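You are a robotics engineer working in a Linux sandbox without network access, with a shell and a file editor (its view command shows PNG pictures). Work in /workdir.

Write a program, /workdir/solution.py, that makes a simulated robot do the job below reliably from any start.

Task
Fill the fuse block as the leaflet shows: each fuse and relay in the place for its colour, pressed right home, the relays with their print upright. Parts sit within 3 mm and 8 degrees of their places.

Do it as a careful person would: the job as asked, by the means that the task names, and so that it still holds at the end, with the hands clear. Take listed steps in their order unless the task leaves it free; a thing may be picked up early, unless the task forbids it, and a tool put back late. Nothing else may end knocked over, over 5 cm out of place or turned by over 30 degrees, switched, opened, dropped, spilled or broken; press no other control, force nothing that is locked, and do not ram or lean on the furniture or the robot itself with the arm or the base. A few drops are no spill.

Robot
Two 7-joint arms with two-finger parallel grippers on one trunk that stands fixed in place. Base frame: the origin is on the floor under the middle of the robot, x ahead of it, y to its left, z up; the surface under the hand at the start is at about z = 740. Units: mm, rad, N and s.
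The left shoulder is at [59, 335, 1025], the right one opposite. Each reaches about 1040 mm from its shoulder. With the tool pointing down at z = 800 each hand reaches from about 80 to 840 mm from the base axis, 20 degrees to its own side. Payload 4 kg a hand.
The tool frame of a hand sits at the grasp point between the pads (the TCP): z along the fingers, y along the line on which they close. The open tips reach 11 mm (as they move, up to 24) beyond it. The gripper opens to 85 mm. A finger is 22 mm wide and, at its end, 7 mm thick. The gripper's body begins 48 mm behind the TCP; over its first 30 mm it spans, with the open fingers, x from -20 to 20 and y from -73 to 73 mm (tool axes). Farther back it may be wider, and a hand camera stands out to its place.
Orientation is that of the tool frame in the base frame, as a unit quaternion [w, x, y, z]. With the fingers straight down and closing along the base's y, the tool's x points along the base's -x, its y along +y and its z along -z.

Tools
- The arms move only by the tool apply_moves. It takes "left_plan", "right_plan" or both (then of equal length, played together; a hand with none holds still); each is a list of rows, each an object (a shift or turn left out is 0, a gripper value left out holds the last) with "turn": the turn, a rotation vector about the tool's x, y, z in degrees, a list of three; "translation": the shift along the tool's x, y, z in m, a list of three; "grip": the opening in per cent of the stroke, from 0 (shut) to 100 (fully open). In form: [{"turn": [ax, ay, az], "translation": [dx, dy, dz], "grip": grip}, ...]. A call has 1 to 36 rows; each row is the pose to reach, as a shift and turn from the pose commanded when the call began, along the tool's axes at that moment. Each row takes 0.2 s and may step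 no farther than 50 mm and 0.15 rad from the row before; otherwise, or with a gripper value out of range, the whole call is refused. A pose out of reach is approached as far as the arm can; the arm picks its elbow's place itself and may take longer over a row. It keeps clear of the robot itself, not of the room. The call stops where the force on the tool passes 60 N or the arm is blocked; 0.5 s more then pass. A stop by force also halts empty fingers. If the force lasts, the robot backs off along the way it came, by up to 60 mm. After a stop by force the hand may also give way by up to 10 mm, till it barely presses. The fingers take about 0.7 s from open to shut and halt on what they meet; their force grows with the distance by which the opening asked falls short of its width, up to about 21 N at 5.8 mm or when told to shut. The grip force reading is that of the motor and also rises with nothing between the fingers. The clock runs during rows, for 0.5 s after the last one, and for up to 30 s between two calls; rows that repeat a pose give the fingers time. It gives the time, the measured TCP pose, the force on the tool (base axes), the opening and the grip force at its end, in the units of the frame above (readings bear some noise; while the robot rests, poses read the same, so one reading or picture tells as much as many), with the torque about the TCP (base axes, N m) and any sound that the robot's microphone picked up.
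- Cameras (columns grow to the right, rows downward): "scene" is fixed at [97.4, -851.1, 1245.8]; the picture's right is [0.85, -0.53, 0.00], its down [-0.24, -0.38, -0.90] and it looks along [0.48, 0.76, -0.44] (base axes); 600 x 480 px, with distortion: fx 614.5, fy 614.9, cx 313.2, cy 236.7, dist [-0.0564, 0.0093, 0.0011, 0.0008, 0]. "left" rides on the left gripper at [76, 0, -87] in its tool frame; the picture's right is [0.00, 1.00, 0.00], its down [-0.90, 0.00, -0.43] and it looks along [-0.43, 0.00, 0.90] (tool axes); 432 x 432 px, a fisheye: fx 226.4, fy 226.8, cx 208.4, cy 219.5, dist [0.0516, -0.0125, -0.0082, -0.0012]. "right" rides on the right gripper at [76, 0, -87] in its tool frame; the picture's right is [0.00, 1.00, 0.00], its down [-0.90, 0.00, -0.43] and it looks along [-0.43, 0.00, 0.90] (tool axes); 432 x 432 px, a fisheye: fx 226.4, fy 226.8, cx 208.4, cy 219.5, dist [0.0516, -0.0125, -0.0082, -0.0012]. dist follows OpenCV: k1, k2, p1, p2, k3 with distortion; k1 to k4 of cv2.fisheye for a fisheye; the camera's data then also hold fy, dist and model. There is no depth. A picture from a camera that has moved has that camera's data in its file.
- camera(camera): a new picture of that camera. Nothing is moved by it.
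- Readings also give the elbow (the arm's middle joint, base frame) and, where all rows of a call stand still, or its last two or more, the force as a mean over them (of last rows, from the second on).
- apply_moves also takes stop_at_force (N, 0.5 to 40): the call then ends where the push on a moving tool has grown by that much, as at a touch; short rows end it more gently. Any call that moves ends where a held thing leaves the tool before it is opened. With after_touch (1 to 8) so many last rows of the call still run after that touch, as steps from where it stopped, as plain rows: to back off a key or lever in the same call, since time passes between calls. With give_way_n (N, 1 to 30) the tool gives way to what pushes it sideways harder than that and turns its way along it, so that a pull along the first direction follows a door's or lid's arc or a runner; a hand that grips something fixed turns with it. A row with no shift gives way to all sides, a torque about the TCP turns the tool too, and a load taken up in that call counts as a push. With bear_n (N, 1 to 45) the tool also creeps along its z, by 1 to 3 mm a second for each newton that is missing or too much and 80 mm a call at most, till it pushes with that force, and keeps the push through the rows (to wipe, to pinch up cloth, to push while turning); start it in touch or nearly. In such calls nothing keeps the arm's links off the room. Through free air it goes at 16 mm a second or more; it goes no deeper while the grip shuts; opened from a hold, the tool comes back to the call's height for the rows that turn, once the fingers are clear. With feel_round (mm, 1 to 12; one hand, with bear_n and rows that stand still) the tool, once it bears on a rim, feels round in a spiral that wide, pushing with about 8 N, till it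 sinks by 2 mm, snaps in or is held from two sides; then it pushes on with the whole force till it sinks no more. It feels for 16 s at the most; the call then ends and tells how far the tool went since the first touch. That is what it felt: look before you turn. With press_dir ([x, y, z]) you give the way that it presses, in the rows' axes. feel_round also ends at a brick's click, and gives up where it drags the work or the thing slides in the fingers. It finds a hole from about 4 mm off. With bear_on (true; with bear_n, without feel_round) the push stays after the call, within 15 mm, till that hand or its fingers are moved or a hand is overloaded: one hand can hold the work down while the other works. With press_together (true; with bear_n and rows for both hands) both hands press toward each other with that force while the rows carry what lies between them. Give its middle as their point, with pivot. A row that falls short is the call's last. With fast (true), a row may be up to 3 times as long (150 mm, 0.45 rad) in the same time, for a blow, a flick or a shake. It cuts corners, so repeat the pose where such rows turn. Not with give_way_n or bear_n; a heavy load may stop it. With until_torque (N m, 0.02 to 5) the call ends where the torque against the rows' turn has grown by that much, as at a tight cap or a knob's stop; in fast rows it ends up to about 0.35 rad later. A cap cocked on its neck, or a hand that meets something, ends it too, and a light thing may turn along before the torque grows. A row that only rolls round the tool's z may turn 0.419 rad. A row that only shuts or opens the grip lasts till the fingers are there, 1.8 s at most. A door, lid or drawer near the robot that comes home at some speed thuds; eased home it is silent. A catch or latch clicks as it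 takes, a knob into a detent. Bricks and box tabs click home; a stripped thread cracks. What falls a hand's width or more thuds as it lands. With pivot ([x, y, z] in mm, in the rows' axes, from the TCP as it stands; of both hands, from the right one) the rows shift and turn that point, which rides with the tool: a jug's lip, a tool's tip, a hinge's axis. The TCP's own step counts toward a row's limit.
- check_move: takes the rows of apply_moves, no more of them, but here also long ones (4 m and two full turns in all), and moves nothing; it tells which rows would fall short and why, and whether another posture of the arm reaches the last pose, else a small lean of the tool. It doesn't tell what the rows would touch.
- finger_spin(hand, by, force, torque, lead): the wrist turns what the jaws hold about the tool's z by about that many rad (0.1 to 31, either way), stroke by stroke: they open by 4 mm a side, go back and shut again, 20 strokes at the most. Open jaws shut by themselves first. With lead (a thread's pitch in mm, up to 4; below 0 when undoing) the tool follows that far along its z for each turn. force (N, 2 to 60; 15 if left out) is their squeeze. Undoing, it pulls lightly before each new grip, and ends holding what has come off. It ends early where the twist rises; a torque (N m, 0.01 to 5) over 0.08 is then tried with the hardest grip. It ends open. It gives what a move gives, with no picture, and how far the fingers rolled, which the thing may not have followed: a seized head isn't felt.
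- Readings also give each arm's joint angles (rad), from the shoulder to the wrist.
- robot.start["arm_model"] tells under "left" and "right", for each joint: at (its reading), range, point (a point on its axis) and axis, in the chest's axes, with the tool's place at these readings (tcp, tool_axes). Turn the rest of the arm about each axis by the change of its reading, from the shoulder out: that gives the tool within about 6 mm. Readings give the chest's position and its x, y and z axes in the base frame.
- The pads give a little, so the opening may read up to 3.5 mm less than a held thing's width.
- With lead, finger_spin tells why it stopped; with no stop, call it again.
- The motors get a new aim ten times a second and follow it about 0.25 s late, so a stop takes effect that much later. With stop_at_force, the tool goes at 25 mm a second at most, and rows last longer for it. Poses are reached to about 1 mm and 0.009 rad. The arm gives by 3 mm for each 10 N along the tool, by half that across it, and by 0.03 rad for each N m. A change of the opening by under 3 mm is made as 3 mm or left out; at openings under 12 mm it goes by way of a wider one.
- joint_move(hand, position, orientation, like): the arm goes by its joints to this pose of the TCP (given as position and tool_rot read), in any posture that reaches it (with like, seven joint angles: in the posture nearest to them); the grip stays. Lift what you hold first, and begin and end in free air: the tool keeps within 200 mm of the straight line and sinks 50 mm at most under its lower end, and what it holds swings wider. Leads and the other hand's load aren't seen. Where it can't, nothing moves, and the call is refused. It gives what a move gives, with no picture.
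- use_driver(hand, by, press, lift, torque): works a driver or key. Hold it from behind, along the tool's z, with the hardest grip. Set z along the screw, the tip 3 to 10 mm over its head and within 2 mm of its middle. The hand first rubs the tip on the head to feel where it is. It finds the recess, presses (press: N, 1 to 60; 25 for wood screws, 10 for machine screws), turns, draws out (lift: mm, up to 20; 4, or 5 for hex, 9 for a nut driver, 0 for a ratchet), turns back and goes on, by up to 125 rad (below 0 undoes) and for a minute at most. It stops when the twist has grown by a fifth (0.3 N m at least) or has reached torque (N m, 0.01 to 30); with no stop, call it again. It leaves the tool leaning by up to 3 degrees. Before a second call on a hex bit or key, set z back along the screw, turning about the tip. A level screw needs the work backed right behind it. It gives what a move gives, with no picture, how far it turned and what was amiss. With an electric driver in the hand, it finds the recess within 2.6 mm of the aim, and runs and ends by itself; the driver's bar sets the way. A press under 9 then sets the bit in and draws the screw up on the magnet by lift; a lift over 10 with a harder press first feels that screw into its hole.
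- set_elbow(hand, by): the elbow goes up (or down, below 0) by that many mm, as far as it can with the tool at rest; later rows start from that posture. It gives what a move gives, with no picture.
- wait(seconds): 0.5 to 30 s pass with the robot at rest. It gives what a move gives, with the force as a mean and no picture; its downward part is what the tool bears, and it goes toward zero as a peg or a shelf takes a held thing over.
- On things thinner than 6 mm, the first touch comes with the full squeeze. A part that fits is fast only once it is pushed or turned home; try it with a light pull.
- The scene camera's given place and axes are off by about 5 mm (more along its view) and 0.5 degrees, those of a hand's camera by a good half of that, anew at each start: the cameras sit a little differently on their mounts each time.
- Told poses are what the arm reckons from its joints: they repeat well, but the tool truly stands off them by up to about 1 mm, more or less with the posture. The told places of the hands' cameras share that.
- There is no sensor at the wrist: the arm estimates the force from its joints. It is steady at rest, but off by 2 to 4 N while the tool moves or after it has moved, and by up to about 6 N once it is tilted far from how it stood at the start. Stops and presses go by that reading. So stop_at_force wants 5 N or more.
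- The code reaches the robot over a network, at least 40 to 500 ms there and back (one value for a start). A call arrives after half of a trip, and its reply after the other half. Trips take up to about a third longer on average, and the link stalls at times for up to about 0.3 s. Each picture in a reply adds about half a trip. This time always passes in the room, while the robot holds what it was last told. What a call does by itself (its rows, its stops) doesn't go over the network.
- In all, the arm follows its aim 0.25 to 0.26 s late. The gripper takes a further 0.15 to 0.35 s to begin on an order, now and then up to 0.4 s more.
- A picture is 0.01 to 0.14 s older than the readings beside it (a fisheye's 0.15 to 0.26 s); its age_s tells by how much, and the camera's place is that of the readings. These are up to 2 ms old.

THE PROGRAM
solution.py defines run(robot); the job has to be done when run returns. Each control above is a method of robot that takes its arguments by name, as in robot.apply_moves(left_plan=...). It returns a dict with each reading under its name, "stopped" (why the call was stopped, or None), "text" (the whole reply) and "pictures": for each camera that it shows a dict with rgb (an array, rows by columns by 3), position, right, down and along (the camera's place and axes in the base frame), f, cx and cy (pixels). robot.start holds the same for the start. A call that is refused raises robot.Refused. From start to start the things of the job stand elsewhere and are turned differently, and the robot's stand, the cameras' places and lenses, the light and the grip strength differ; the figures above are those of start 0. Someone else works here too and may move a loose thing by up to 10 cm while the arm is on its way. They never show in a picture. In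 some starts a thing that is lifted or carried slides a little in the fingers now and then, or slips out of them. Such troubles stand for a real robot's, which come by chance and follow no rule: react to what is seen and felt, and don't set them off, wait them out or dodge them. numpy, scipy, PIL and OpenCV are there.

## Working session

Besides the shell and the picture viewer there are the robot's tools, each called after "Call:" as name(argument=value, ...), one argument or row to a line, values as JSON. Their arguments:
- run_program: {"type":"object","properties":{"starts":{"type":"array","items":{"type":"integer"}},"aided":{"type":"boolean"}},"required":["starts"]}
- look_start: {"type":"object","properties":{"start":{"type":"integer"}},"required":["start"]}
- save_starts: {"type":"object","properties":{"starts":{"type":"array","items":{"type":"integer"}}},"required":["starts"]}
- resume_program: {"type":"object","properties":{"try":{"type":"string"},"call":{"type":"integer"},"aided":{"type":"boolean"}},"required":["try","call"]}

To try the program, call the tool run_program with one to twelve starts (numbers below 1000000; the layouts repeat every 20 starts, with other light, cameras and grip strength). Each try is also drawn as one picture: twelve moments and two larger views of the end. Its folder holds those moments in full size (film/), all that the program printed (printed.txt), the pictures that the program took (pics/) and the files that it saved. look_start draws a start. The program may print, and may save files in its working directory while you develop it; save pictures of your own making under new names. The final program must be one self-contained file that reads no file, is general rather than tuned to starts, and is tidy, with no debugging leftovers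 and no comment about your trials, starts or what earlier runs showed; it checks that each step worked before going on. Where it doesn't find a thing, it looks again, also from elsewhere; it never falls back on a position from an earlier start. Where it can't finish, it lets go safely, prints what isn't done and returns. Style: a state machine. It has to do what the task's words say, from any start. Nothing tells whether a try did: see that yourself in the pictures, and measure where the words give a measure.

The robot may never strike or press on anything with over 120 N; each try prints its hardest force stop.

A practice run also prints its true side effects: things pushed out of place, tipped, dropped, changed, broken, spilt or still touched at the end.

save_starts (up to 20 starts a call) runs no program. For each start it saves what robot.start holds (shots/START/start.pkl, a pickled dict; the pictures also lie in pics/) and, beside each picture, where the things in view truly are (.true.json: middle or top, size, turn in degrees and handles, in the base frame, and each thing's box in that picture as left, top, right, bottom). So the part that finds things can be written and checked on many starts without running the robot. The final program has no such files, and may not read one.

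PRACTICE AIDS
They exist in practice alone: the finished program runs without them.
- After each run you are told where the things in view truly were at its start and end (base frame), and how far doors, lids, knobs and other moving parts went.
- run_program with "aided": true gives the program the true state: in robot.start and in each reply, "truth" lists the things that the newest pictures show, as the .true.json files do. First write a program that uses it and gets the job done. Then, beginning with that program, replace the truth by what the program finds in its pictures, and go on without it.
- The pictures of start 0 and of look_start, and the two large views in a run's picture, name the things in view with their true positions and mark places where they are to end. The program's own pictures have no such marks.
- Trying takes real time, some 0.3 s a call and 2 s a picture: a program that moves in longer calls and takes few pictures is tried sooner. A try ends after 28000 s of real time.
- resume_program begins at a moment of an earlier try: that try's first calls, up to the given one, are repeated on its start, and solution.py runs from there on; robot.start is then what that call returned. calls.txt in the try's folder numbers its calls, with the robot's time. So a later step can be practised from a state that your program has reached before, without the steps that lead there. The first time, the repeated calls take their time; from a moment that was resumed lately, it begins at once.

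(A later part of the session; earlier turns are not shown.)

```bash
cd /workdir && cat src/p6_job.py
```

```text
# ------------------------------------------------------------------ the job

# Places in the block's frame.
MEETING = np.array([-140.0, 0.0, 76.0])
WORK_AREA = ((-236, 230), (-490, 610))
SEAT_HEIGHT = {"fuse": 10.2, "relay": 12.6}
PIN_LENGTH = 12.5
PUSH = 25.0
MOST_SETBACKS = 12
MOST_STEPS = 700


class Job:
    """The state machine. Each state is a method that does one step, checks it and returns the next state."""

    def __init__(self, robot):
        self.readings = dict(robot.start)
        self.arms = {hand: Arm(robot, hand, self.readings) for hand in HANDS}
        self.block = self.sheet = self.block_views = None
        self.blocks, self.tints = {}, {}
        self.todo, self.filled = [], {}
        self.parts, self.stands = [], []
        self.socket = self.part = self.grasp = None
        self.holder = self.held = None
        self.setbacks = self.misses = self.searches = 0
        self.last_place = None

    def run(self):
        state = self.find_block
        for _ in range(MOST_STEPS):
            try:
                state = state()
            except Trouble as trouble:
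                print(f"{state.__name__}: {trouble}")
                self.setbacks += 1
                state = self.recover if self.setbacks <= MOST_SETBACKS else None
            if not state:
                break
        self.finish()

    # ---- what is known

    @property
    def table(self):
        return self.block.pos[2] - BLOCK_HEIGHT

    def over_block(self, x, y, z, camera_heading=0):
        return self.block * Pose([x, y, z], downward(camera_heading))

    def seat(self, socket, hand=None):
        """Pose of a part that is home in this socket, as that hand reckons it."""
        kind, middle = SOCKETS[socket]
        return self.blocks.get(hand, self.block) * Pose(middle + UP * SEAT_HEIGHT[kind], PINS_DOWN)

    def inserting(self, socket):
        """The hands that reach this socket with ease, or else the nearer one."""
        tool = Pose(self.seat(socket).pos + UP * 45, downward(0))
        stretch = {hand: arm.chain.stretch(tool) for hand, arm in self.arms.items()}
        return [hand for hand in HANDS if stretch[hand] <= max(EASY_STRETCH + 8, min(stretch.values()))]

    def fixed_solids(self):
        seated = [Part(colour, self.seat(socket)) for socket, colour in self.filled.items()]
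        return ([(self.block, box) for box in BLOCK_BOXES] + [(self.sheet, SHEET_BOX)]
                + [(pose, model.body) for model, pose in self.stands] + solids_of(seated))

    def loose_solids(self):
        return solids_of(part for part in self.parts if part is not self.part)

    def best_grasp(self):
        """The cheapest way to get on with the part in work; None if there is none."""
        fixed, loose = self.fixed_solids(), self.loose_solids()
        grasps = plan_grasps(self.part, self.arms, self.inserting(self.socket), fixed + loose, self.table)
        return min(grasps, key=lambda grasp: grasp.cost, default=None) or plan_drag(
            self.part, self.arms, fixed, loose, lambda place: self.block.local(place)[0] > WORK_AREA[0][0] + 35)

    # ---- common moves

    def park(self, hand):
        arm = self.arms[hand]
        spot = self.over_block(-130, 410 * SIDE[hand], 125)
        if self.block.local(arm.aim.pos)[1] * SIDE[hand] < 380 or arm.aim.pos[2] < self.table + CARRYING_HEIGHT - 5:
            arm.go(Pose(spot.pos, arm.aim.rot) if arm.aim.rot[2, 2] < -0.9 else spot)

    def working(self, hand):
        """This hand's arm, once the other one is out of its way."""
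        self.park(OTHER[hand])
        return self.arms[hand]

    def view_from(self, arm, pose, opening=STROKE):
        arm.go(arm.chain.within_reach(pose, FULL_STRETCH), opening)
        return arm.look()

    def sight(self, view):
        return Sight(view, self.tints[view.hand])

    def look_over(self, hand, x_range, y_range):
        """Sights that cover a part of the table, given in the block's frame."""
        arm, sights = self.working(hand), []
        x_range = np.clip(np.add(x_range, (35, -150)), -200, 60)
        xs, ys = (np.linspace(low, high, math.ceil(abs(high - low) / 140) + 1)
                  for low, high in (x_range, np.add(y_range, (60, -60))[::SIDE[hand]]))
        for index, y in enumerate(ys):
            for x in xs[::(-1) ** index]:
                sights.append(self.sight(self.view_from(arm, self.over_block(x, y, 100 - 15 * (self.searches % 2)))))
        return sights

    def take_stock(self, sights, x_range, y_range, with_stands):
        """Replace what is known of a part of the table by what these sights show."""
        area = plane_grid(self.block * Pose([0, 0, -BLOCK_HEIGHT]), x_range, y_range, 2.0)
        if with_stands:
            self.stands = find_stands(sights, area)
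        wanted = box_distance(self.sheet.local(area), SHEET_BOX) > 0
        for socket in self.filled:
            wanted &= box_distance(self.seat(socket).local(area) * (1, 1, 0), PARTS[SOCKETS[socket][0]].body) > 4
        colours = [colour for _, colour in self.todo]
        found = find_parts(sights, area, wanted, {colour: colours.count(colour) for colour in colours}, self.table)
        found = [part for part in found if all(np.linalg.norm(part.pose.pos - self.seat(n).pos) > 8 for n in self.filled)]
        self.parts = found + [
            part for part in self.parts
            if box_distance(self.block.local(part.pose.pos), (x_range, y_range, (-99, 99))) > -10
            and all(np.linalg.norm(part.pose.pos - other.pose.pos) > 9 for other in found)]

    def take(self, arm, pose):
        """Shut the fingers on the part, which is at this pose, and check that they hold it."""
        held = arm.pose.inverse() * pose
        across = int(np.argmax(np.abs(held.rot[1])))
        width = self.part.size[across]
        if not -3.5 < arm.grip(0) - width < 3.5:
            raise Trouble(f"the fingers shut to {arm.opening} mm on a {self.part.colour} {self.part.kind}")
        square = turned_onto(held.rot[:, across], [0, np.sign(held.rot[1, across]), 0])
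        return Pose(held.pos * (1, 0, 1), square @ held.rot)

    def sights_of_held(self, *views):
        """Sights of the held part, leaving out what the holder's nearer finger hides from the other camera."""
        arm = self.holder
        for view in views:
            if view.hand != arm.hand:
                nearer = np.sign(arm.pose.local(view.camera.pos)[1])
                view.cover(arm.pose, [box for box in finger_boxes(arm.opening) if nearer * sum(box[1]) > 0])
        return [self.sight(view) for view in views]

    def let_go(self):
        arm, self.holder = self.holder, None
        arm.grip(arm.opening + 9)

    # ---- states

    def find_block(self):
        arm = self.arms["right"]
        self.block = find_block([View(self.readings["pictures"][hand], self.arms[hand]) for hand in HANDS], NOMINAL_TABLE)
        for x, y in ((430, -100), (430, 60), (430, -300), (320, -100)):
            if self.block:
                break
            self.block = find_block([self.view_from(arm, Pose([x, y, NOMINAL_TABLE + 220], downward(0)))], NOMINAL_TABLE)
        if not self.block:
            raise Trouble("the block wasn't found")
        for each in self.arms.values():
            each.front, each.middle = self.block.pos[0] + 60, self.block.pos[1]
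        views = [self.view_from(arm, self.over_block(-60, -30, 140))]
        rough = find_block(views, NOMINAL_TABLE)
        block = rough and fit_block(views, rough, range(len(SOCKETS)), reach=6)
        if not block:
            raise Trouble("the block's sockets weren't found")
        self.block = block
        arm.go(self.over_block(0, -83, 50), opening=0)
        if not arm.touch(self.over_block(0, -83, 5), 6):
            raise Trouble("the block's top wasn't felt")
        self.block = block.at_height(arm.pose.pos[2] - tip_reach(0))
        for each in self.arms.values():
            each.table = self.table
        arm.rise(40)
        return self.calibrate

    def calibrate(self):
        """Measure a hand camera's mounting, and the block's place as that arm reckons it."""
        hand = "left" if self.sheet else "right"
        arm, side = self.working(hand), SIDE[hand]
        poses = [(-60, 60 * side, 70, 0), (-60, -10 * side, 130, 0),
                 (0, 100 * side, 140, -90 * side), (0, 130 * side, 80, -90 * side), (-10, 30 * side, 75, -90 * side)]
        views = [self.view_from(arm, self.over_block(*pose)) for pose in poses]
        block = self.block
        for reach in (12, 3):
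            fitted = fit_block(views, block, range(len(SOCKETS)), arm.mount_error, reach)
            if not fitted:
                raise Trouble(f"the {hand} camera shows too few sockets")
            block, arm.mount_error = fitted
            for view in views:
                view.correct(arm.mount_error)
        self.block = self.blocks[hand] = block
        self.tints[hand] = table_tint(views, block)
        self.block_views = views
        return self.survey if self.sheet else self.read_leaflet

    def read_leaflet(self):
        arm, views = self.arms["right"], list(self.block_views)
        sheet = find_leaflet(views, self.block)
        middle = self.block.local(sheet.pos)[1] if sheet else 0.0
        for x, ys in ((90, (60, -70, -200)), (70, (-260, -130, 0, 130))):
            tilted = about("y", -35) @ downward(90)
            views += [self.view_from(arm, self.block * Pose([x, middle + y, 150], tilted)) for y in ys]
            sheet = find_leaflet(views[2:], self.block)
            self.todo = sheet and read_leaflet(views[5:], sheet)
            if self.todo:
                self.sheet = sheet
                print("to fill:", ", ".join(f"{colour} {socket}" for socket, colour in self.todo))
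                return self.calibrate
        raise Trouble("the leaflet couldn't be read")

    def survey(self):
        """Look over the whole table for the stands and the loose parts."""
        x_range, (low, high) = WORK_AREA
        sights = self.look_over("left", x_range, (30, high - 60)) + self.look_over("right", x_range, (low, 20))
        self.take_stock(sights, *WORK_AREA, with_stands=True)
        return self.choose

    def search(self):
        """Look around the place where the part in work was last seen or held."""
        middle = self.block.local(self.last_place)
        ranges = [np.clip(middle[axis] + np.array([-140, 140]), *WORK_AREA[axis]) for axis in (0, 1)]
        hand = min(HANDS, key=lambda hand: self.arms[hand].chain.stretch(Pose(self.last_place, downward(0))))
        self.take_stock(self.look_over(hand, *ranges), *ranges, with_stands=False)
        return self.choose

    def choose(self):
        """Take the leaflet's next step: its socket that is harder to reach, and the handiest part for that."""
        if not self.todo:
            return self.check_all
        colour = self.todo[0][1]
        self.socket = min((n for n, wanted in self.todo if wanted == colour), key=lambda n: len(self.inserting(n)))
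        options = []
        for self.part in [part for part in self.parts if part.colour == colour]:
            grasp = self.best_grasp()
            if grasp:
                options.append((grasp, self.part))
        if options:
            self.grasp, self.part = min(options, key=lambda option: option[0].cost)
            return self.approach
        print(f"no {colour} {kind_of(colour)} is known that can be taken")
        self.searches += 1
        return self.survey if self.searches <= 3 else None

    def approach(self):
        """Look at the part from close by, to see that it is still there and exactly how it lies."""
        grasp = self.grasp
        arm = self.working(grasp.hand)
        self.last_place = self.part.pose.pos
        above = grasp.tool.shifted(UP * 50)
        solids = self.fixed_solids() + self.loose_solids()
        aside = [above.shifted(UP * 8 + 55 * level(heading(above.rot[:, 0]) + turn)) for turn in (180, 135, -135, 90, -90)]
        first = next((pose for pose in aside if clearance(pose(hand_points(grasp.opening)), solids) > 6
                      and arm.chain.stretch(pose) < FULL_STRETCH), above.shifted(UP * 40))
        sights = [self.sight(self.view_from(arm, first, grasp.opening))]
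        arm.move(above)
        sights.append(self.sight(arm.look()))
        part = confirm_part(self.part, sights, self.table)
        if not part:
            raise Trouble(f"the {self.part.colour} {self.part.kind} isn't where it was")
        self.parts[self.parts.index(self.part)] = self.part = part
        self.grasp = self.best_grasp()
        if not self.grasp:
            raise Trouble(f"there is no room to take the {part.colour} {part.kind}")
        if self.grasp.hand != grasp.hand or np.linalg.norm(self.grasp.tool.pos - grasp.tool.pos) > 25:
            return self.approach
        return self.drag if self.grasp.use == "drag" else self.pick

    def pick(self):
        grasp, arm = self.grasp, self.arms[self.grasp.hand]
        start = grasp.tool.shifted(-45 * grasp.tool.rot[:, 2])
        arm.move(start, opening=grasp.opening) if turn_between(arm.aim, start) < 20 else arm.go(start, grasp.opening)
        if arm.touch(grasp.tool) and np.linalg.norm(arm.pose.pos - grasp.tool.pos) > 2.5:
            raise Trouble("the fingers met something on their way down")
        self.held, self.holder = self.take(arm, self.part.pose), arm
        self.parts.remove(self.part)
        arm.move(start, step=20)
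        if grasp.use == "insert":
            return self.show if self.part.kind == "relay" else self.insert
        return self.hand_over if grasp.use == "pass" else self.lay_down

    def drag(self):
        """Slide the part out of a tight place under the shut fingers."""
        drag, arm = self.grasp, self.arms[self.grasp.hand]
        start = drag.tool.shifted(UP * 35)
        arm.move(start, opening=0) if turn_between(arm.aim, start) < 20 else arm.go(start, 0)
        arm.touch(drag.tool.shifted(-UP * 6), 6)
        if arm.pose.pos[2] > drag.tool.pos[2] + 4:
            raise Trouble("the fingers met something on their way down")
        arm.bear(10, arm.aim.shifted(drag.toward.pos - drag.tool.pos))
        arm.rise(55)
        self.part.pose = self.part.pose.shifted(drag.toward.pos - drag.tool.pos)
        return self.choose

    def lay_down(self):
        """Lay the part on a free place in front of the block, where both hands reach it."""
        arm = self.working(self.holder.hand)
        solids = self.fixed_solids() + self.loose_solids()
        axial = abs(self.held.rot[2, 2]) > 0.8
        flat = (self.part.kind == "relay" and self.held.rot[2, 2] > -0.8) or abs(self.held.rot[2, 1]) > 0.8
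        rot = downward(180 * (self.held.rot[0, 2] < -0.8))
        if not flat:
            rot = rot @ (about("x", 30) if self.part.kind == "fuse" else about("y", -55))
        shape = (Pose(rot=rot) * self.held)(np.vstack([corners(box) for box in self.part.model.boxes]))
        lowest = min(shape[:, 2].min(), (hand_points(round(arm.opening) + 9) @ rot.T)[:, 2].min())
        spots = plane_grid(self.block, (-170, -100), (-160, 160), 10.0).reshape(-1, 3) * (1, 1, 0) + UP * self.table
        rooms = clearance(spots[:, None] + UP * 4, solids)
        stretch = np.array([max(each.chain.stretch(Pose(spot + UP * 60, downward(0))) for each in self.arms.values())
                            for spot in spots])
        spot = spots[np.argmax(rooms - 0.5 * (stretch - 660).clip(0) - 0.05 * np.linalg.norm(spots - self.block(MEETING), axis=1))]
        tool = Pose(spot - (rot @ self.held.pos) * (1, 1, 0) - UP * lowest, rot)
        arm.go(tool.shifted(UP * 25))
        arm.touch(tool.shifted(UP * 0.5), 6)
        self.part.pose, self.last_place = arm.pose * self.held, spot
        self.let_go()
        arm.rise(50)
        if not flat or axial:
            return self.search
        self.parts.append(self.part)
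        return self.choose

    def meeting_poses(self, taker):
        """The tool's orientations at the meeting place: of the hand that holds the head, and of the other."""
        along = -SIDE[taker] * self.block.rot[:, 1]
        ahead = self.block.rot[:, 0]
        return np.array([ahead, np.cross(along, ahead), along]).T, downward(heading(along))

    def hand_over(self):
        """The other hand takes the part by its head."""
        giver, taker = self.holder, self.arms[OTHER[self.holder.hand]]
        level_rot, giver_rot = self.meeting_poses(taker.hand)
        meeting = self.block(MEETING)
        width = self.part.size[1]
        taker.go(Pose(meeting - 190 * level_rot[:, 2], level_rot), opening=width + 14)
        giver.go(Pose(meeting - giver_rot @ self.held.pos, giver_rot))
        self.last_place = meeting
        taker.move(Pose(meeting - 75 * level_rot[:, 2], level_rot))
        self.held = fit_held(self.part, giver.pose, self.held, self.sights_of_held(taker.look(), giver.look()))
        pose = giver.pose * self.held
        if pose.rot[:, 2] @ level_rot[:, 2] < math.cos(math.radians(18)):
            return self.lay_down
        rot = turned_onto(level_rot[:, 2], pose.rot[:, 2]) @ level_rot
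        tool = Pose(pose.pos + rot[:, 2] * (HEAD_DEPTH - tip_reach(width)), rot)
        for aside in (0, 2.5, -2.5):
            goal = tool.shifted(aside * rot[:, 0])
            taker.move(goal.shifted(-26 * rot[:, 2]))
            if not taker.touch(goal, 7) or np.linalg.norm(taker.pose.pos - goal.pos) < 2:
                break
        else:
            raise Trouble("the hands didn't meet")
        held = self.take(taker, pose)
        self.let_go()
        self.holder, self.held = taker, held
        giver.rise(35)
        return self.inspect

    def show(self):
        """Hold the part out level, under the other hand's camera."""
        holder, viewer = self.holder, self.arms[OTHER[self.holder.hand]]
        level_rot, viewer_rot = self.meeting_poses(holder.hand)
        self.last_place = self.block(MEETING)
        self.park(viewer.hand)
        holder.go(Pose(self.last_place - level_rot @ self.held.pos, level_rot))
        viewer.go(Pose(self.last_place + UP * 60, viewer_rot), opening=45)
        return self.inspect

    def inspect(self):
        """See how the part sits in the fingers that hold its head, and which way round a relay is."""
        holder, viewer = self.holder, self.arms[OTHER[self.holder.hand]]
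        views = [viewer.look()]
        viewer.move(viewer.aim.shifted(40 * viewer.aim.rot[:, 0] - 25 * UP))
        sights = self.sights_of_held(*views, viewer.look())
        self.held = fit_held(self.part, holder.pose, self.held, sights)
        if self.held.rot[2, 2] < math.cos(math.radians(20)):
            return self.lay_down
        if self.part.kind == "relay":
            roll, margin = find_roll(self.part, holder.pose * self.held, sights)
            note("roll", roll, margin)
            self.held = self.held * Pose(rot=about("z", roll))
        elif self.held.rot[0, 0] < 0:
            self.held = self.held * Pose(rot=about("z", 180))
        return self.insert

    def insert(self):
        """Feel the pins into their slots and push. The part is let go only once it has gone in."""
        arm = self.working(self.holder.hand)
        seat = self.seat(self.socket, arm.hand)
        if self.part.kind == "fuse" and self.held.rot[0, 0] < 0:
            self.held = self.held * Pose(rot=about("z", 180))
        home = seat * self.held.inverse()
        self.last_place = seat.pos
        arm.go(home.shifted(UP * (PIN_LENGTH + 30)))
        arm.look()
        arm.move(home.shifted(UP * (PIN_LENGTH + 4)), step=15)
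        snapped = "snap" in arm.bear(PUSH, feel_round=4).get("heard", "")
        if not snapped and arm.pose.pos[2] > home.pos[2] + 6.5:
            print(f"the {self.part.colour} {self.part.kind} didn't go into its socket")
            arm.rise(45)
            self.misses += 1
            return self.show if self.misses % 3 else self.lay_down
        self.let_go()
        arm.rise(55)
        return self.verify if snapped else self.press

    def press(self):
        """Press the part right home with the shut fingers."""
        arm = self.working(self.inserting(self.socket)[0])
        top = self.seat(self.socket, arm.hand).pos + UP * self.part.size[2] / 2
        tool = Pose(top + UP * tip_reach(0), self.block.rot @ downward(0))
        arm.go(tool.shifted(UP * 25), opening=0)
        arm.touch(tool.shifted(-UP * 3), 6)
        arm.bear(PUSH + 7)
        proud = arm.pose.pos[2] - tool.pos[2]
        arm.rise(60)
        note("pressed", proud)
        if abs(proud) > 2.4:
            raise Trouble(f"the {self.part.colour} {self.part.kind} isn't home")
        return self.verify

    def verify(self):
        """See that the part stands in its socket."""
        arm = min(self.arms.values(), key=lambda arm: np.linalg.norm(arm.pose.pos - self.last_place))
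        arm.look()
        self.todo.remove((self.socket, self.part.colour))
        self.filled[self.socket] = self.part.colour
        self.setbacks = self.misses = self.searches = 0
        return self.choose

    def check_all(self):
        for hand, ys in (("left", (100, 30)), ("right", (-40, -110))):
            arm = self.working(hand)
            for x, y in zip((-110, -40), ys):
                self.view_from(arm, self.over_block(x, y, 75))

    def recover(self):
        """Free the hands, then look again."""
        if not self.sheet or len(self.blocks) < 2:
            return None
        if self.holder and self.holder.grip(0) < 4:
            self.last_place, self.holder = self.holder.pose.pos * (1, 1, 0) + UP * self.table, None
        for arm in sorted(self.arms.values(), key=lambda arm: arm is self.holder):
            if arm.pose.pos[2] < self.table + CARRYING_HEIGHT - 5:
                arm.aim = arm.pose
                if arm is not self.holder and arm.opening > 4 and arm.readings[arm.hand + "_finger_force"] > 10:
                    arm.grip(arm.opening + 9)
                arm.move(arm.aim.shifted(-55 * arm.aim.rot[:, 2]), step=20)
        if self.holder:
            return self.lay_down
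        return self.survey if self.setbacks % 4 == 0 or self.last_place is None else self.search

    def finish(self):
        for hand in HANDS:
            self.park(hand)
        print("not done:", self.todo)


def run(robot):
    Job(robot).run()
```

```bash
cd /workdir && cat src/p2_block.py src/p4_leaflet.py src/p5_plan.py
```

```text
# ------------------------------------------------------------------ the block

# The block's frame lies in its top face, midway between the rows, with x toward the far row.
BLOCK_HEIGHT = 34.0
BLOCK_TOP = ((-64, 56), (-140, 140))
SOCKETS = [(kind, np.array([x, y, 0.0])) for x in (-29, 29)
           for kind, columns in (("fuse", (118, 87, 56, 25, -6)), ("relay", (-56, -110))) for y in columns]
SLOTS = {"fuse": [(-8.1, 0, 9.4, 2.2), (8.1, 0, 9.4, 2.2)],
         "relay": [(0, -8.4, 7.6, 2.2), (0, 8.4, 7.6, 2.2), (-8.4, 0, 7.6, 2.2), (8.4, 0, 2.2, 7.6)]}
SOCKET_SIZE = {"fuse": (33.0, 13.6), "relay": (32.0, 32.0)}


def draw_block(points):
    """Brightness of the empty block's top at these points of its frame."""
    x, y = points[..., 0], points[..., 1]
    image = np.full(x.shape, 55, np.float32)

    def paint(at_x, at_y, size_x, size_y, value):
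        image[(np.abs(x - at_x) < size_x / 2) & (np.abs(y - at_y) < size_y / 2)] = value

    for kind, (at_x, at_y, _) in SOCKETS:
        size = np.array(SOCKET_SIZE[kind])
        paint(at_x, at_y, *size, 150)
        paint(at_x, at_y, *(size - 1), 90)
        paint(at_x - 25, at_y, 7, 27, 130)
        for dx, dy, size_x, size_y in SLOTS[kind]:
            paint(at_x + dx, at_y + dy, size_x + 1.2, size_y + 1.2, 130)
            paint(at_x + dx, at_y + dy, size_x, size_y, 15)
    return image


def block_template(pose, x_range, y_range, step, blur):
    fine = 5
    pad = step * (fine - 1) / fine / 2
    image = draw_block(plane_grid(pose, np.add(x_range, (-pad, pad)), np.add(y_range, (-pad, pad)), step / fine))
    image = cv2.resize(image, None, fx=1 / fine, fy=1 / fine, interpolation=cv2.INTER_AREA)
    return cv2.GaussianBlur(image, (0, 0), blur)


SOCKET_TEMPLATES = {kind: block_template(Pose(middle), *np.outer(np.ceil(np.array(SOCKET_SIZE[kind]) / 2) + 2, (-1, 1)), 0.5, 0.3)
                    for kind, middle in SOCKETS[4:6]}


def grey(image):
    return np.asarray(image, np.float32).mean(-1)


def peak(scores):
    """Place (row, column) of the highest score, to a fraction of a cell, and that score."""
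    row, column = np.unravel_index(np.argmax(scores), scores.shape)
    if not (0 < row < scores.shape[0] - 1 and 0 < column < scores.shape[1] - 1):
        return np.array([row, column], float), -1.0
    shift = [(a - c) / (2 * (a - 2 * b + c) - 1e-9)
             for a, b, c in (scores[row - 1:row + 2, column], scores[row, column - 1:column + 2])]
    return np.array([row, column]) + shift, float(scores[row, column])


def find_block(views, table):
    """Rough pose of the block, from the pattern of its sockets; None if it isn't seen."""
    step, best, best_score = 2.0, None, 0.3

    def detail(image):
        image = np.log(image + 20)
        return np.clip(image - cv2.GaussianBlur(image, (0, 0), 5), -0.25, 0.25)

    points = plane_grid(Pose([0, 0, table + BLOCK_HEIGHT]), (150, 950), (-600, 600), step)
    maps = []
    for view in views:
        image, seen = view.sample(points)
        maps.append(detail(grey(image)) * cv2.erode(seen.astype(np.uint8), np.ones((5, 5))))
        maps[-1][::2, ::2] += 0.02
    upright = detail(block_template(Pose(), (-170, 170), (-170, 170), step, 0.8))
    middle = upright.shape[0] // 2
    for yaw in range(-30, 31, 3):
        extent = np.abs(corners(((-58, 58), (-134, 134), (0,))) @ about("z", yaw).T).max(0)[:2] // step
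        rows, columns = (slice(middle - int(half), middle + int(half) + 1) for half in extent)
        turned = cv2.warpAffine(upright, cv2.getRotationMatrix2D((middle, middle), yaw, 1), upright.shape)
        template = turned[rows, columns]
        for image in maps:
            place, score = peak(cv2.matchTemplate(image, template, cv2.TM_CCOEFF_NORMED))
            if score > best_score:
                best, best_score = Pose(points[0, 0] + [*(place + extent) * step, 0], about("z", yaw)), score
    return best


def sight_sockets(view, block, empty, reach):
    """The pixels at which this view shows the middles of the empty sockets, by socket number."""
    step, found = 0.5, {}
    for number in empty:
        kind, middle = SOCKETS[number]
        half_x, half_y = np.ceil(np.array(SOCKET_SIZE[kind]) / 2) + 2
        spot = block * Pose(middle)
        distance = np.linalg.norm(spot.pos - view.camera.pos)
        if view.camera.pos[2] - spot.pos[2] < 0.55 * distance:
            continue
        image, seen = view.sample(plane_grid(spot, (-half_x - reach, half_x + reach),
                                             (-half_y - reach, half_y + reach), step))
        border = int(reach / step)
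        if not seen[border:-border, border:-border].all():
            continue
        blur = 0.9 * distance / view.focal[0] / step
        template = cv2.GaussianBlur(SOCKET_TEMPLATES[kind], (0, 0), blur)
        place, score = peak(cv2.matchTemplate(grey(image), template, cv2.TM_CCOEFF_NORMED))
        if score > 0.7:
            found[number] = view.project(spot([*(place * step - reach), 0]))
    return found


def fit_block(views, block, empty, mount_error=None, reach=4.0):
    """The block's place and turn on its level, from its empty sockets; None if too few are seen.

    With mount_error, the camera's mounting error is fitted too, and returned along with the pose.
    """
    sights = [(view, sight_sockets(view, block, empty, reach)) for view in views]
    sights = [(view, np.array([SOCKETS[n][1] for n in found]), np.array(list(found.values())))
              for view, found in sights if found]
    if sum(len(pixels) for _, _, pixels in sights) < (2 if mount_error is None else 20):
        return None

    def placed(values):
        return block.nudged([values[0], values[1], 0, 0, 0, values[2]])

    def misses(values):
        pose, own = placed(values), values[3:]
        terms = [(view.project(pose(points), view.told.nudged(own) if len(own) else None) - pixels).ravel()
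                 for view, points, pixels in sights]
        return np.concatenate(terms + [own * np.repeat([0.1, 1.0], len(own) // 2)])

    start = np.zeros(3) if mount_error is None else np.r_[np.zeros(3), mount_error]
    fit = least_squares(misses, start, loss="soft_l1", f_scale=0.5, diff_step=None, x_scale=1.0)
    return placed(fit.x) if mount_error is None else (placed(fit.x), fit.x[3:])


# ------------------------------------------------------------------ the leaflet

# The sheet's frame lies in the middle of its foot line, with x up the slope and y to the left.
SHEET_SLOPE = 60.0
PLAN_MARKS = [(43.1 + 0.413 * x, -101.2 + 0.413 * y) for _, (x, y, _) in SOCKETS]
STEP_ICONS = [(267, y) for y in (10.5, -90.5, -191.5)] + [(178, y) for y in (111.5, 10.5, -90.5, -191.5)]
COLOURS = (*FUSE_HUES, *RELAY_COLOURS)


def mosaic(views, points):
    """The views blended on a grid of points, each mostly as the nearest camera shows it; plain where none does."""
    weights = 1e-9
    total = weights * np.median(views[0].rgb[views[0].clear > 0])
    for view in views:
        image, seen = view.sample(points)
        weight = (seen * (150 / np.linalg.norm(points - view.camera.pos, axis=-1)) ** 8)[..., None]
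        total, weights = total + image * weight, weights + weight
    return (total / weights).astype(np.float32)


def draw_sheet(step):
    """Brightness of the sheet's lower part: two dark pictures of the block under a row of steps."""
    x, y, _ = plane_grid(Pose(), (8, 188), (-204, 204), step).transpose(2, 0, 1)
    image = np.ones(x.shape, np.float32)
    image[(np.abs(x - 124) < 26) & (np.abs((y - 3) % 101 - 54) < 44)] = 0.6
    image[(np.abs(x - 41.9) < 26.7) & (np.abs(y + 101.1) < 59.7)] = 0.2
    image[(np.abs(x - 49.5 - 0.13 * (y - 101)) < 25) & (np.abs(y - 101 + 0.14 * (x - 49.5)) < 60)] = 0.2
    return blurred(image, 0.8)


def find_leaflet(views, block):
    """Pose of the leaflet's sheet, which stands behind the block; None if it isn't seen."""
    def sheet_at(x, y, yaw):
        return block * Pose([x, y, -BLOCK_HEIGHT], about("z", yaw) @ about("y", -SHEET_SLOPE))

    def likeness(values, step, reach=0):
        points = plane_grid(sheet_at(*values), (8, 188), (-204 - reach, 204 + reach), step)
        return cv2.matchTemplate(grey(mosaic(views, points)), draw_sheet(step), cv2.TM_CCOEFF_NORMED)[0]

    guesses = [(scores.max(), x, 4 * scores.argmax() - 140, yaw)
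               for x, yaw in itertools.product(range(70, 211, 10), range(-12, 13, 4))
               for scores in [likeness((x, 0, yaw), 4, 140)]]
    start = np.array(max(guesses)[1:], float)
    fit = minimize(lambda values: -likeness(values, 2)[0], start, method="Nelder-Mead",
                   options={"initial_simplex": start + np.vstack([np.zeros(3), np.diag([4, 4, 2])]), "xatol": 0.1})
    return sheet_at(*fit.x) if -fit.fun > 0.55 else None


def read_marks(views, sheet, marks, colours):
    """Which of the colours each printed mark has, each colour used once; None if that isn't clear."""
    paper = np.median(mosaic(views, plane_grid(sheet, (20, 75), (-30, 20), 3.0)), (0, 1))
    costs = []
    for x, y in marks:
        patch = mosaic(views, plane_grid(sheet, (x - 4, x + 4), (y - 4, y + 4), 0.5)).reshape(-1, 3) / paper
        strongest = patch[np.argsort(np.ptp(patch, axis=1) / (patch.max(1) + 0.2))[-len(patch) // 4:]].mean(0)
        hue, saturation, _ = cv2.cvtColor(strongest[None, None], cv2.COLOR_RGB2HSV)[0, 0]
        vivid = ramp(saturation, 0.15, 0.35)
        costs.append([abs(wrap(hue - FUSE_HUES[colour])) + 60 * (1 - vivid) if colour in FUSE_HUES
                      else 60 * vivid + 30 * abs(np.median(patch) - (colour == "white")) for colour in colours])
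    rows, columns = linear_sum_assignment(costs)
    return [colours[n] for n in columns] if np.array(costs)[rows, columns].max() < 30 else None


def read_leaflet(views, sheet):
    """The sockets to fill, as (number, colour) in the order of the steps; None if it can't be read."""
    plan = read_marks(views, sheet, PLAN_MARKS, 2 * COLOURS)
    steps = read_marks(views, sheet, STEP_ICONS, COLOURS)
    if not plan or not steps or any(kind_of(colour) != kind for colour, (kind, _) in zip(plan, SOCKETS)):
        return None
    return sorted(enumerate(plan), key=lambda job: steps.index(job[1]))


# ------------------------------------------------------------------ grasps

BLOCK_BOXES = [((-64, 56), (-140, 140), (-34, 0)), ((-70, 62), (-144, 144), (-34, -29)),
               ((-16, 8), (-167, 167), (-34, -30)), ((-9, 1), (-162, 162), (-34, -26)),
               ((56, 98), (81, 102), (-34, -7))]
SHEET_BOX = ((0, 310), (-214, 214), (-60, 4))
HAND_BOXES = [((-20, 20), (-45, 45), (-78, -48)), ((-45, 45), (-30, 30), (-330, -78)),
              ((-30, 30), (-45, 45), (-330, -78)), ((45, 108), (-28, 28), (-128, -62))]
# What a grasp leads to, and what that costs: a part held by its head goes into its socket, one held by its sides is
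# passed to the other hand, and any other is shifted to a free place first.
USES = {"insert": 0.0, "pass": 1.0, "shift": 6.0, "drag": 12.0}
HEAD_DEPTH = 4.2
LONGEST_DRAG = 96.0


class Grasp(NamedTuple):
    cost: float
    use: str
    hand: str
    tool: Pose
    opening: float
    toward: Pose | None = None


def surface_points(box, spacing):
    points = corners([np.linspace(low, high, math.ceil((high - low) / spacing) + 1) for low, high in box])
    return points[box_distance(points, box) > -0.01]


@functools.cache
def hand_points(opening):
    """Points on the hand's surface in the tool frame, closest together on the fingertips."""
    boxes = finger_boxes(opening) + HAND_BOXES
    fine, coarse = (np.vstack([surface_points(box, spacing) for box in some])
                    for some, spacing in ((boxes[:8], 4.0), (boxes, 20.0)))
    return np.vstack([fine[fine[:, 2] > tip_reach(opening) - 9.5], coarse])


def clearance(points, solids):
    """Least distance of each set of points from the solids, each given as a pose and a box."""
    least = np.full(points.shape[:-2], 50.0)
    low, high = points.reshape(-1, *points.shape[-2:]).min(0), points.reshape(-1, *points.shape[-2:]).max(0)
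    for pose, box in solids:
        near = box_distance(pose.local((low + high) / 2), box) < 50 + np.linalg.norm(high - low, axis=1) / 2
        if near.any():
            least = np.minimum(least, box_distance(pose.local(points[..., near, :]), box).min(-1))
    return least


def solids_of(parts):
    return [(part.pose, box) for part in parts for box in (part.model.body, part.model.pin_box)]


def ways_to_hold(part):
    """The tool's orientations for taking a part from above, with the part's axes that it closes and comes along."""
    along = int(np.argmax(np.abs(part.pose.rot[2])))
    down = -part.pose.rot[:, along] * np.sign(part.pose.rot[2, along])
    closing = {0: [1], 1: [0], 2: [1] if part.kind == "fuse" else [0, 1]}[along]
    for across, sign in itertools.product(closing, (1, -1)):
        ahead = np.cross(sign * part.pose.rot[:, across], down)
        aligned = np.array([ahead, np.cross(down, ahead), down]).T
        yield downward(heading(ahead)) if -down[2] > math.cos(math.radians(8)) else aligned, across, along


def fit_fingers(part, rot, across, along, solids, table):
    """Cost, pose and opening of the best grasp with this orientation that has room; None if none has."""
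    width, half_height = part.size[across], part.size[along] / 2
    deepest = min(HEAD_DEPTH, half_height - 1.2)
    toward_pins = round(part.pins @ rot[:, 0])
    best = None
    for gap in (12, 7):
        options = np.array([(ahead, aside, depth) for ahead in np.arange(-6, 7, 3.0) * (0.5 + 0.5 * abs(toward_pins)) + 3 * toward_pins
                            for aside in (0, gap / 2 - 3, 3 - gap / 2) for depth in deepest - np.array([0, 1.5, 3])
                            if depth + half_height > 5])
        places = part.pose.pos + (options - (0, 0, tip_reach(width))) @ rot.T
        room = clearance(places[:, None] + hand_points(width + gap) @ rot.T, solids)
        lowest = places[:, 2] + (hand_points(width) @ rot.T)[:, 2].min() - table
        costs = (0.35 * (5 - room).clip(0) + 0.1 * (12 - gap) + 0.5 * (deepest - options[:, 2])
                 + 0.08 * np.abs(options[:, 0] - 6 * toward_pins) + 0.1 * np.abs(options[:, 1]))
        costs[(room < 1.2) | (lowest < 0.8)] = math.inf
        if costs.min() < (best[0] if best else math.inf):
            best = (float(costs.min()), Pose(places[costs.argmin()], rot), width + gap)
    return best


def plan_grasps(part, arms, inserting, solids, table):
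    """The grasps of a part that have room and are in reach; inserting names the hands that reach its socket."""
    for rot, across, along in ways_to_hold(part):
        fitted = fit_fingers(part, rot, across, along, solids, table)
        for hand, arm in arms.items() if fitted else ():
            cost, tool, opening = fitted
            stretch = arm.chain.stretch(tool.shifted(UP * 45))
            use = "shift"
            if part.pins @ rot[:, 2] > 0.9 and hand in inserting:
                use = "insert"
            elif part.pins @ rot[:, 0] > 0.9 and OTHER[hand] in inserting and (across == 0 or part.kind == "relay"):
                use = "pass"
            if arm.reaches(tool.shifted(UP * 45)):
                awkward = stretch / 2000 + 0.05 * max(0, stretch - EASY_STRETCH) + abs(heading(rot[:, 0])) / 900
                yield Grasp(USES[use] + cost + awkward, use, hand, tool, opening)


def fingers_on_top(part, solids):
    """The tool's pose with the shut fingers on top of a part; it leans where it has no room upright."""
    top = part.pose.pos + UP * (part.size @ np.abs(part.pose.rot[2]) / 2)
    leans = [np.zeros(3)] + [0.35 * level(way) for way in range(0, 360, 45)]
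    tools, costs = [], []
    for lean, turn in itertools.product(leans, range(0, 360, 90)):
        rot = from_rotvec(lean) @ downward(heading(part.pins) + turn)
        points = hand_points(0) @ rot.T
        contact = points[points[:, 2] < points[:, 2].min() + 1].mean(0)
        for off in [np.zeros(3)] + [4 * level(way) for way in range(0, 360, 90)]:
            tools.append(Pose(top + off - contact, rot))
            costs.append(3 * lean.any() + 0.8 * off.any() + abs(heading(rot[:, 0])) / 400)
    rooms = clearance(np.array([tool(hand_points(0)) for tool in tools]), solids)
    return tools[np.argmin(costs - np.minimum(rooms, 5) + 10 * (rooms < 1))]


def has_room(part, solids):
    """Whether the part could be taken with room to spare, and with its pins toward the camera if it lies."""
    return any(clearance(Pose(part.pose.pos - rot[:, 2] * tip_reach(30), rot)(hand_points(part.size[across] + 12)), solids) > 6
               for rot, across, _ in ways_to_hold(part) if part.pins @ rot[:, 0] > -0.5)


def plan_drag(part, arms, fixed, loose, allowed):
    """How to slide a part under the shut fingers to a place where it can be grasped; None if there is no way.

    It may brush past fixed things, and at a cost push other loose parts along.
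    """
    shape = part.pose(np.vstack([surface_points(box, 4.0) for box in (part.model.body, part.model.pin_box)]))
    tool = fingers_on_top(part, fixed + loose)
    hand = min(arms, key=lambda hand: arms[hand].chain.stretch(tool))
    guide = heading(min(fixed, key=lambda solid: clearance(shape, [solid]))[0].rot[:, 0])
    drags = []
    for way in (level(guide + turn) for turn in range(0, 360, 30)):
        shifts = np.arange(0, 177, 8)[:, None] * way
        brush, push = (np.minimum(clearance(shape + shifts[:, None], some), 0) for some in (fixed, loose))
        blocked = (brush < brush[0] - 1.5) | (clearance(tool(hand_points(0)) + shifts[:, None], fixed) < 0.5)
        for index in range(2, int(np.argmax([*blocked, True]))):
            moved, end = Part(part.colour, part.pose.shifted(shifts[index])), tool.shifted(shifts[index])
            if not allowed(moved.pose.pos) or arms[hand].chain.stretch(end.shifted(UP * 45)) > FULL_STRETCH:
                break
            if brush[index] == 0 and has_room(moved, fixed + loose):
                cost = USES["drag"] + index / 10 - brush[:index].min() + 3 * (push[:index].min() < push[0] - 1)
                drags.append(Grasp(cost, "drag", hand, tool, 0.0, tool.shifted(way * min(8 * index, LONGEST_DRAG))))
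                break
    return min(drags, key=lambda drag: drag.cost, default=None)
```

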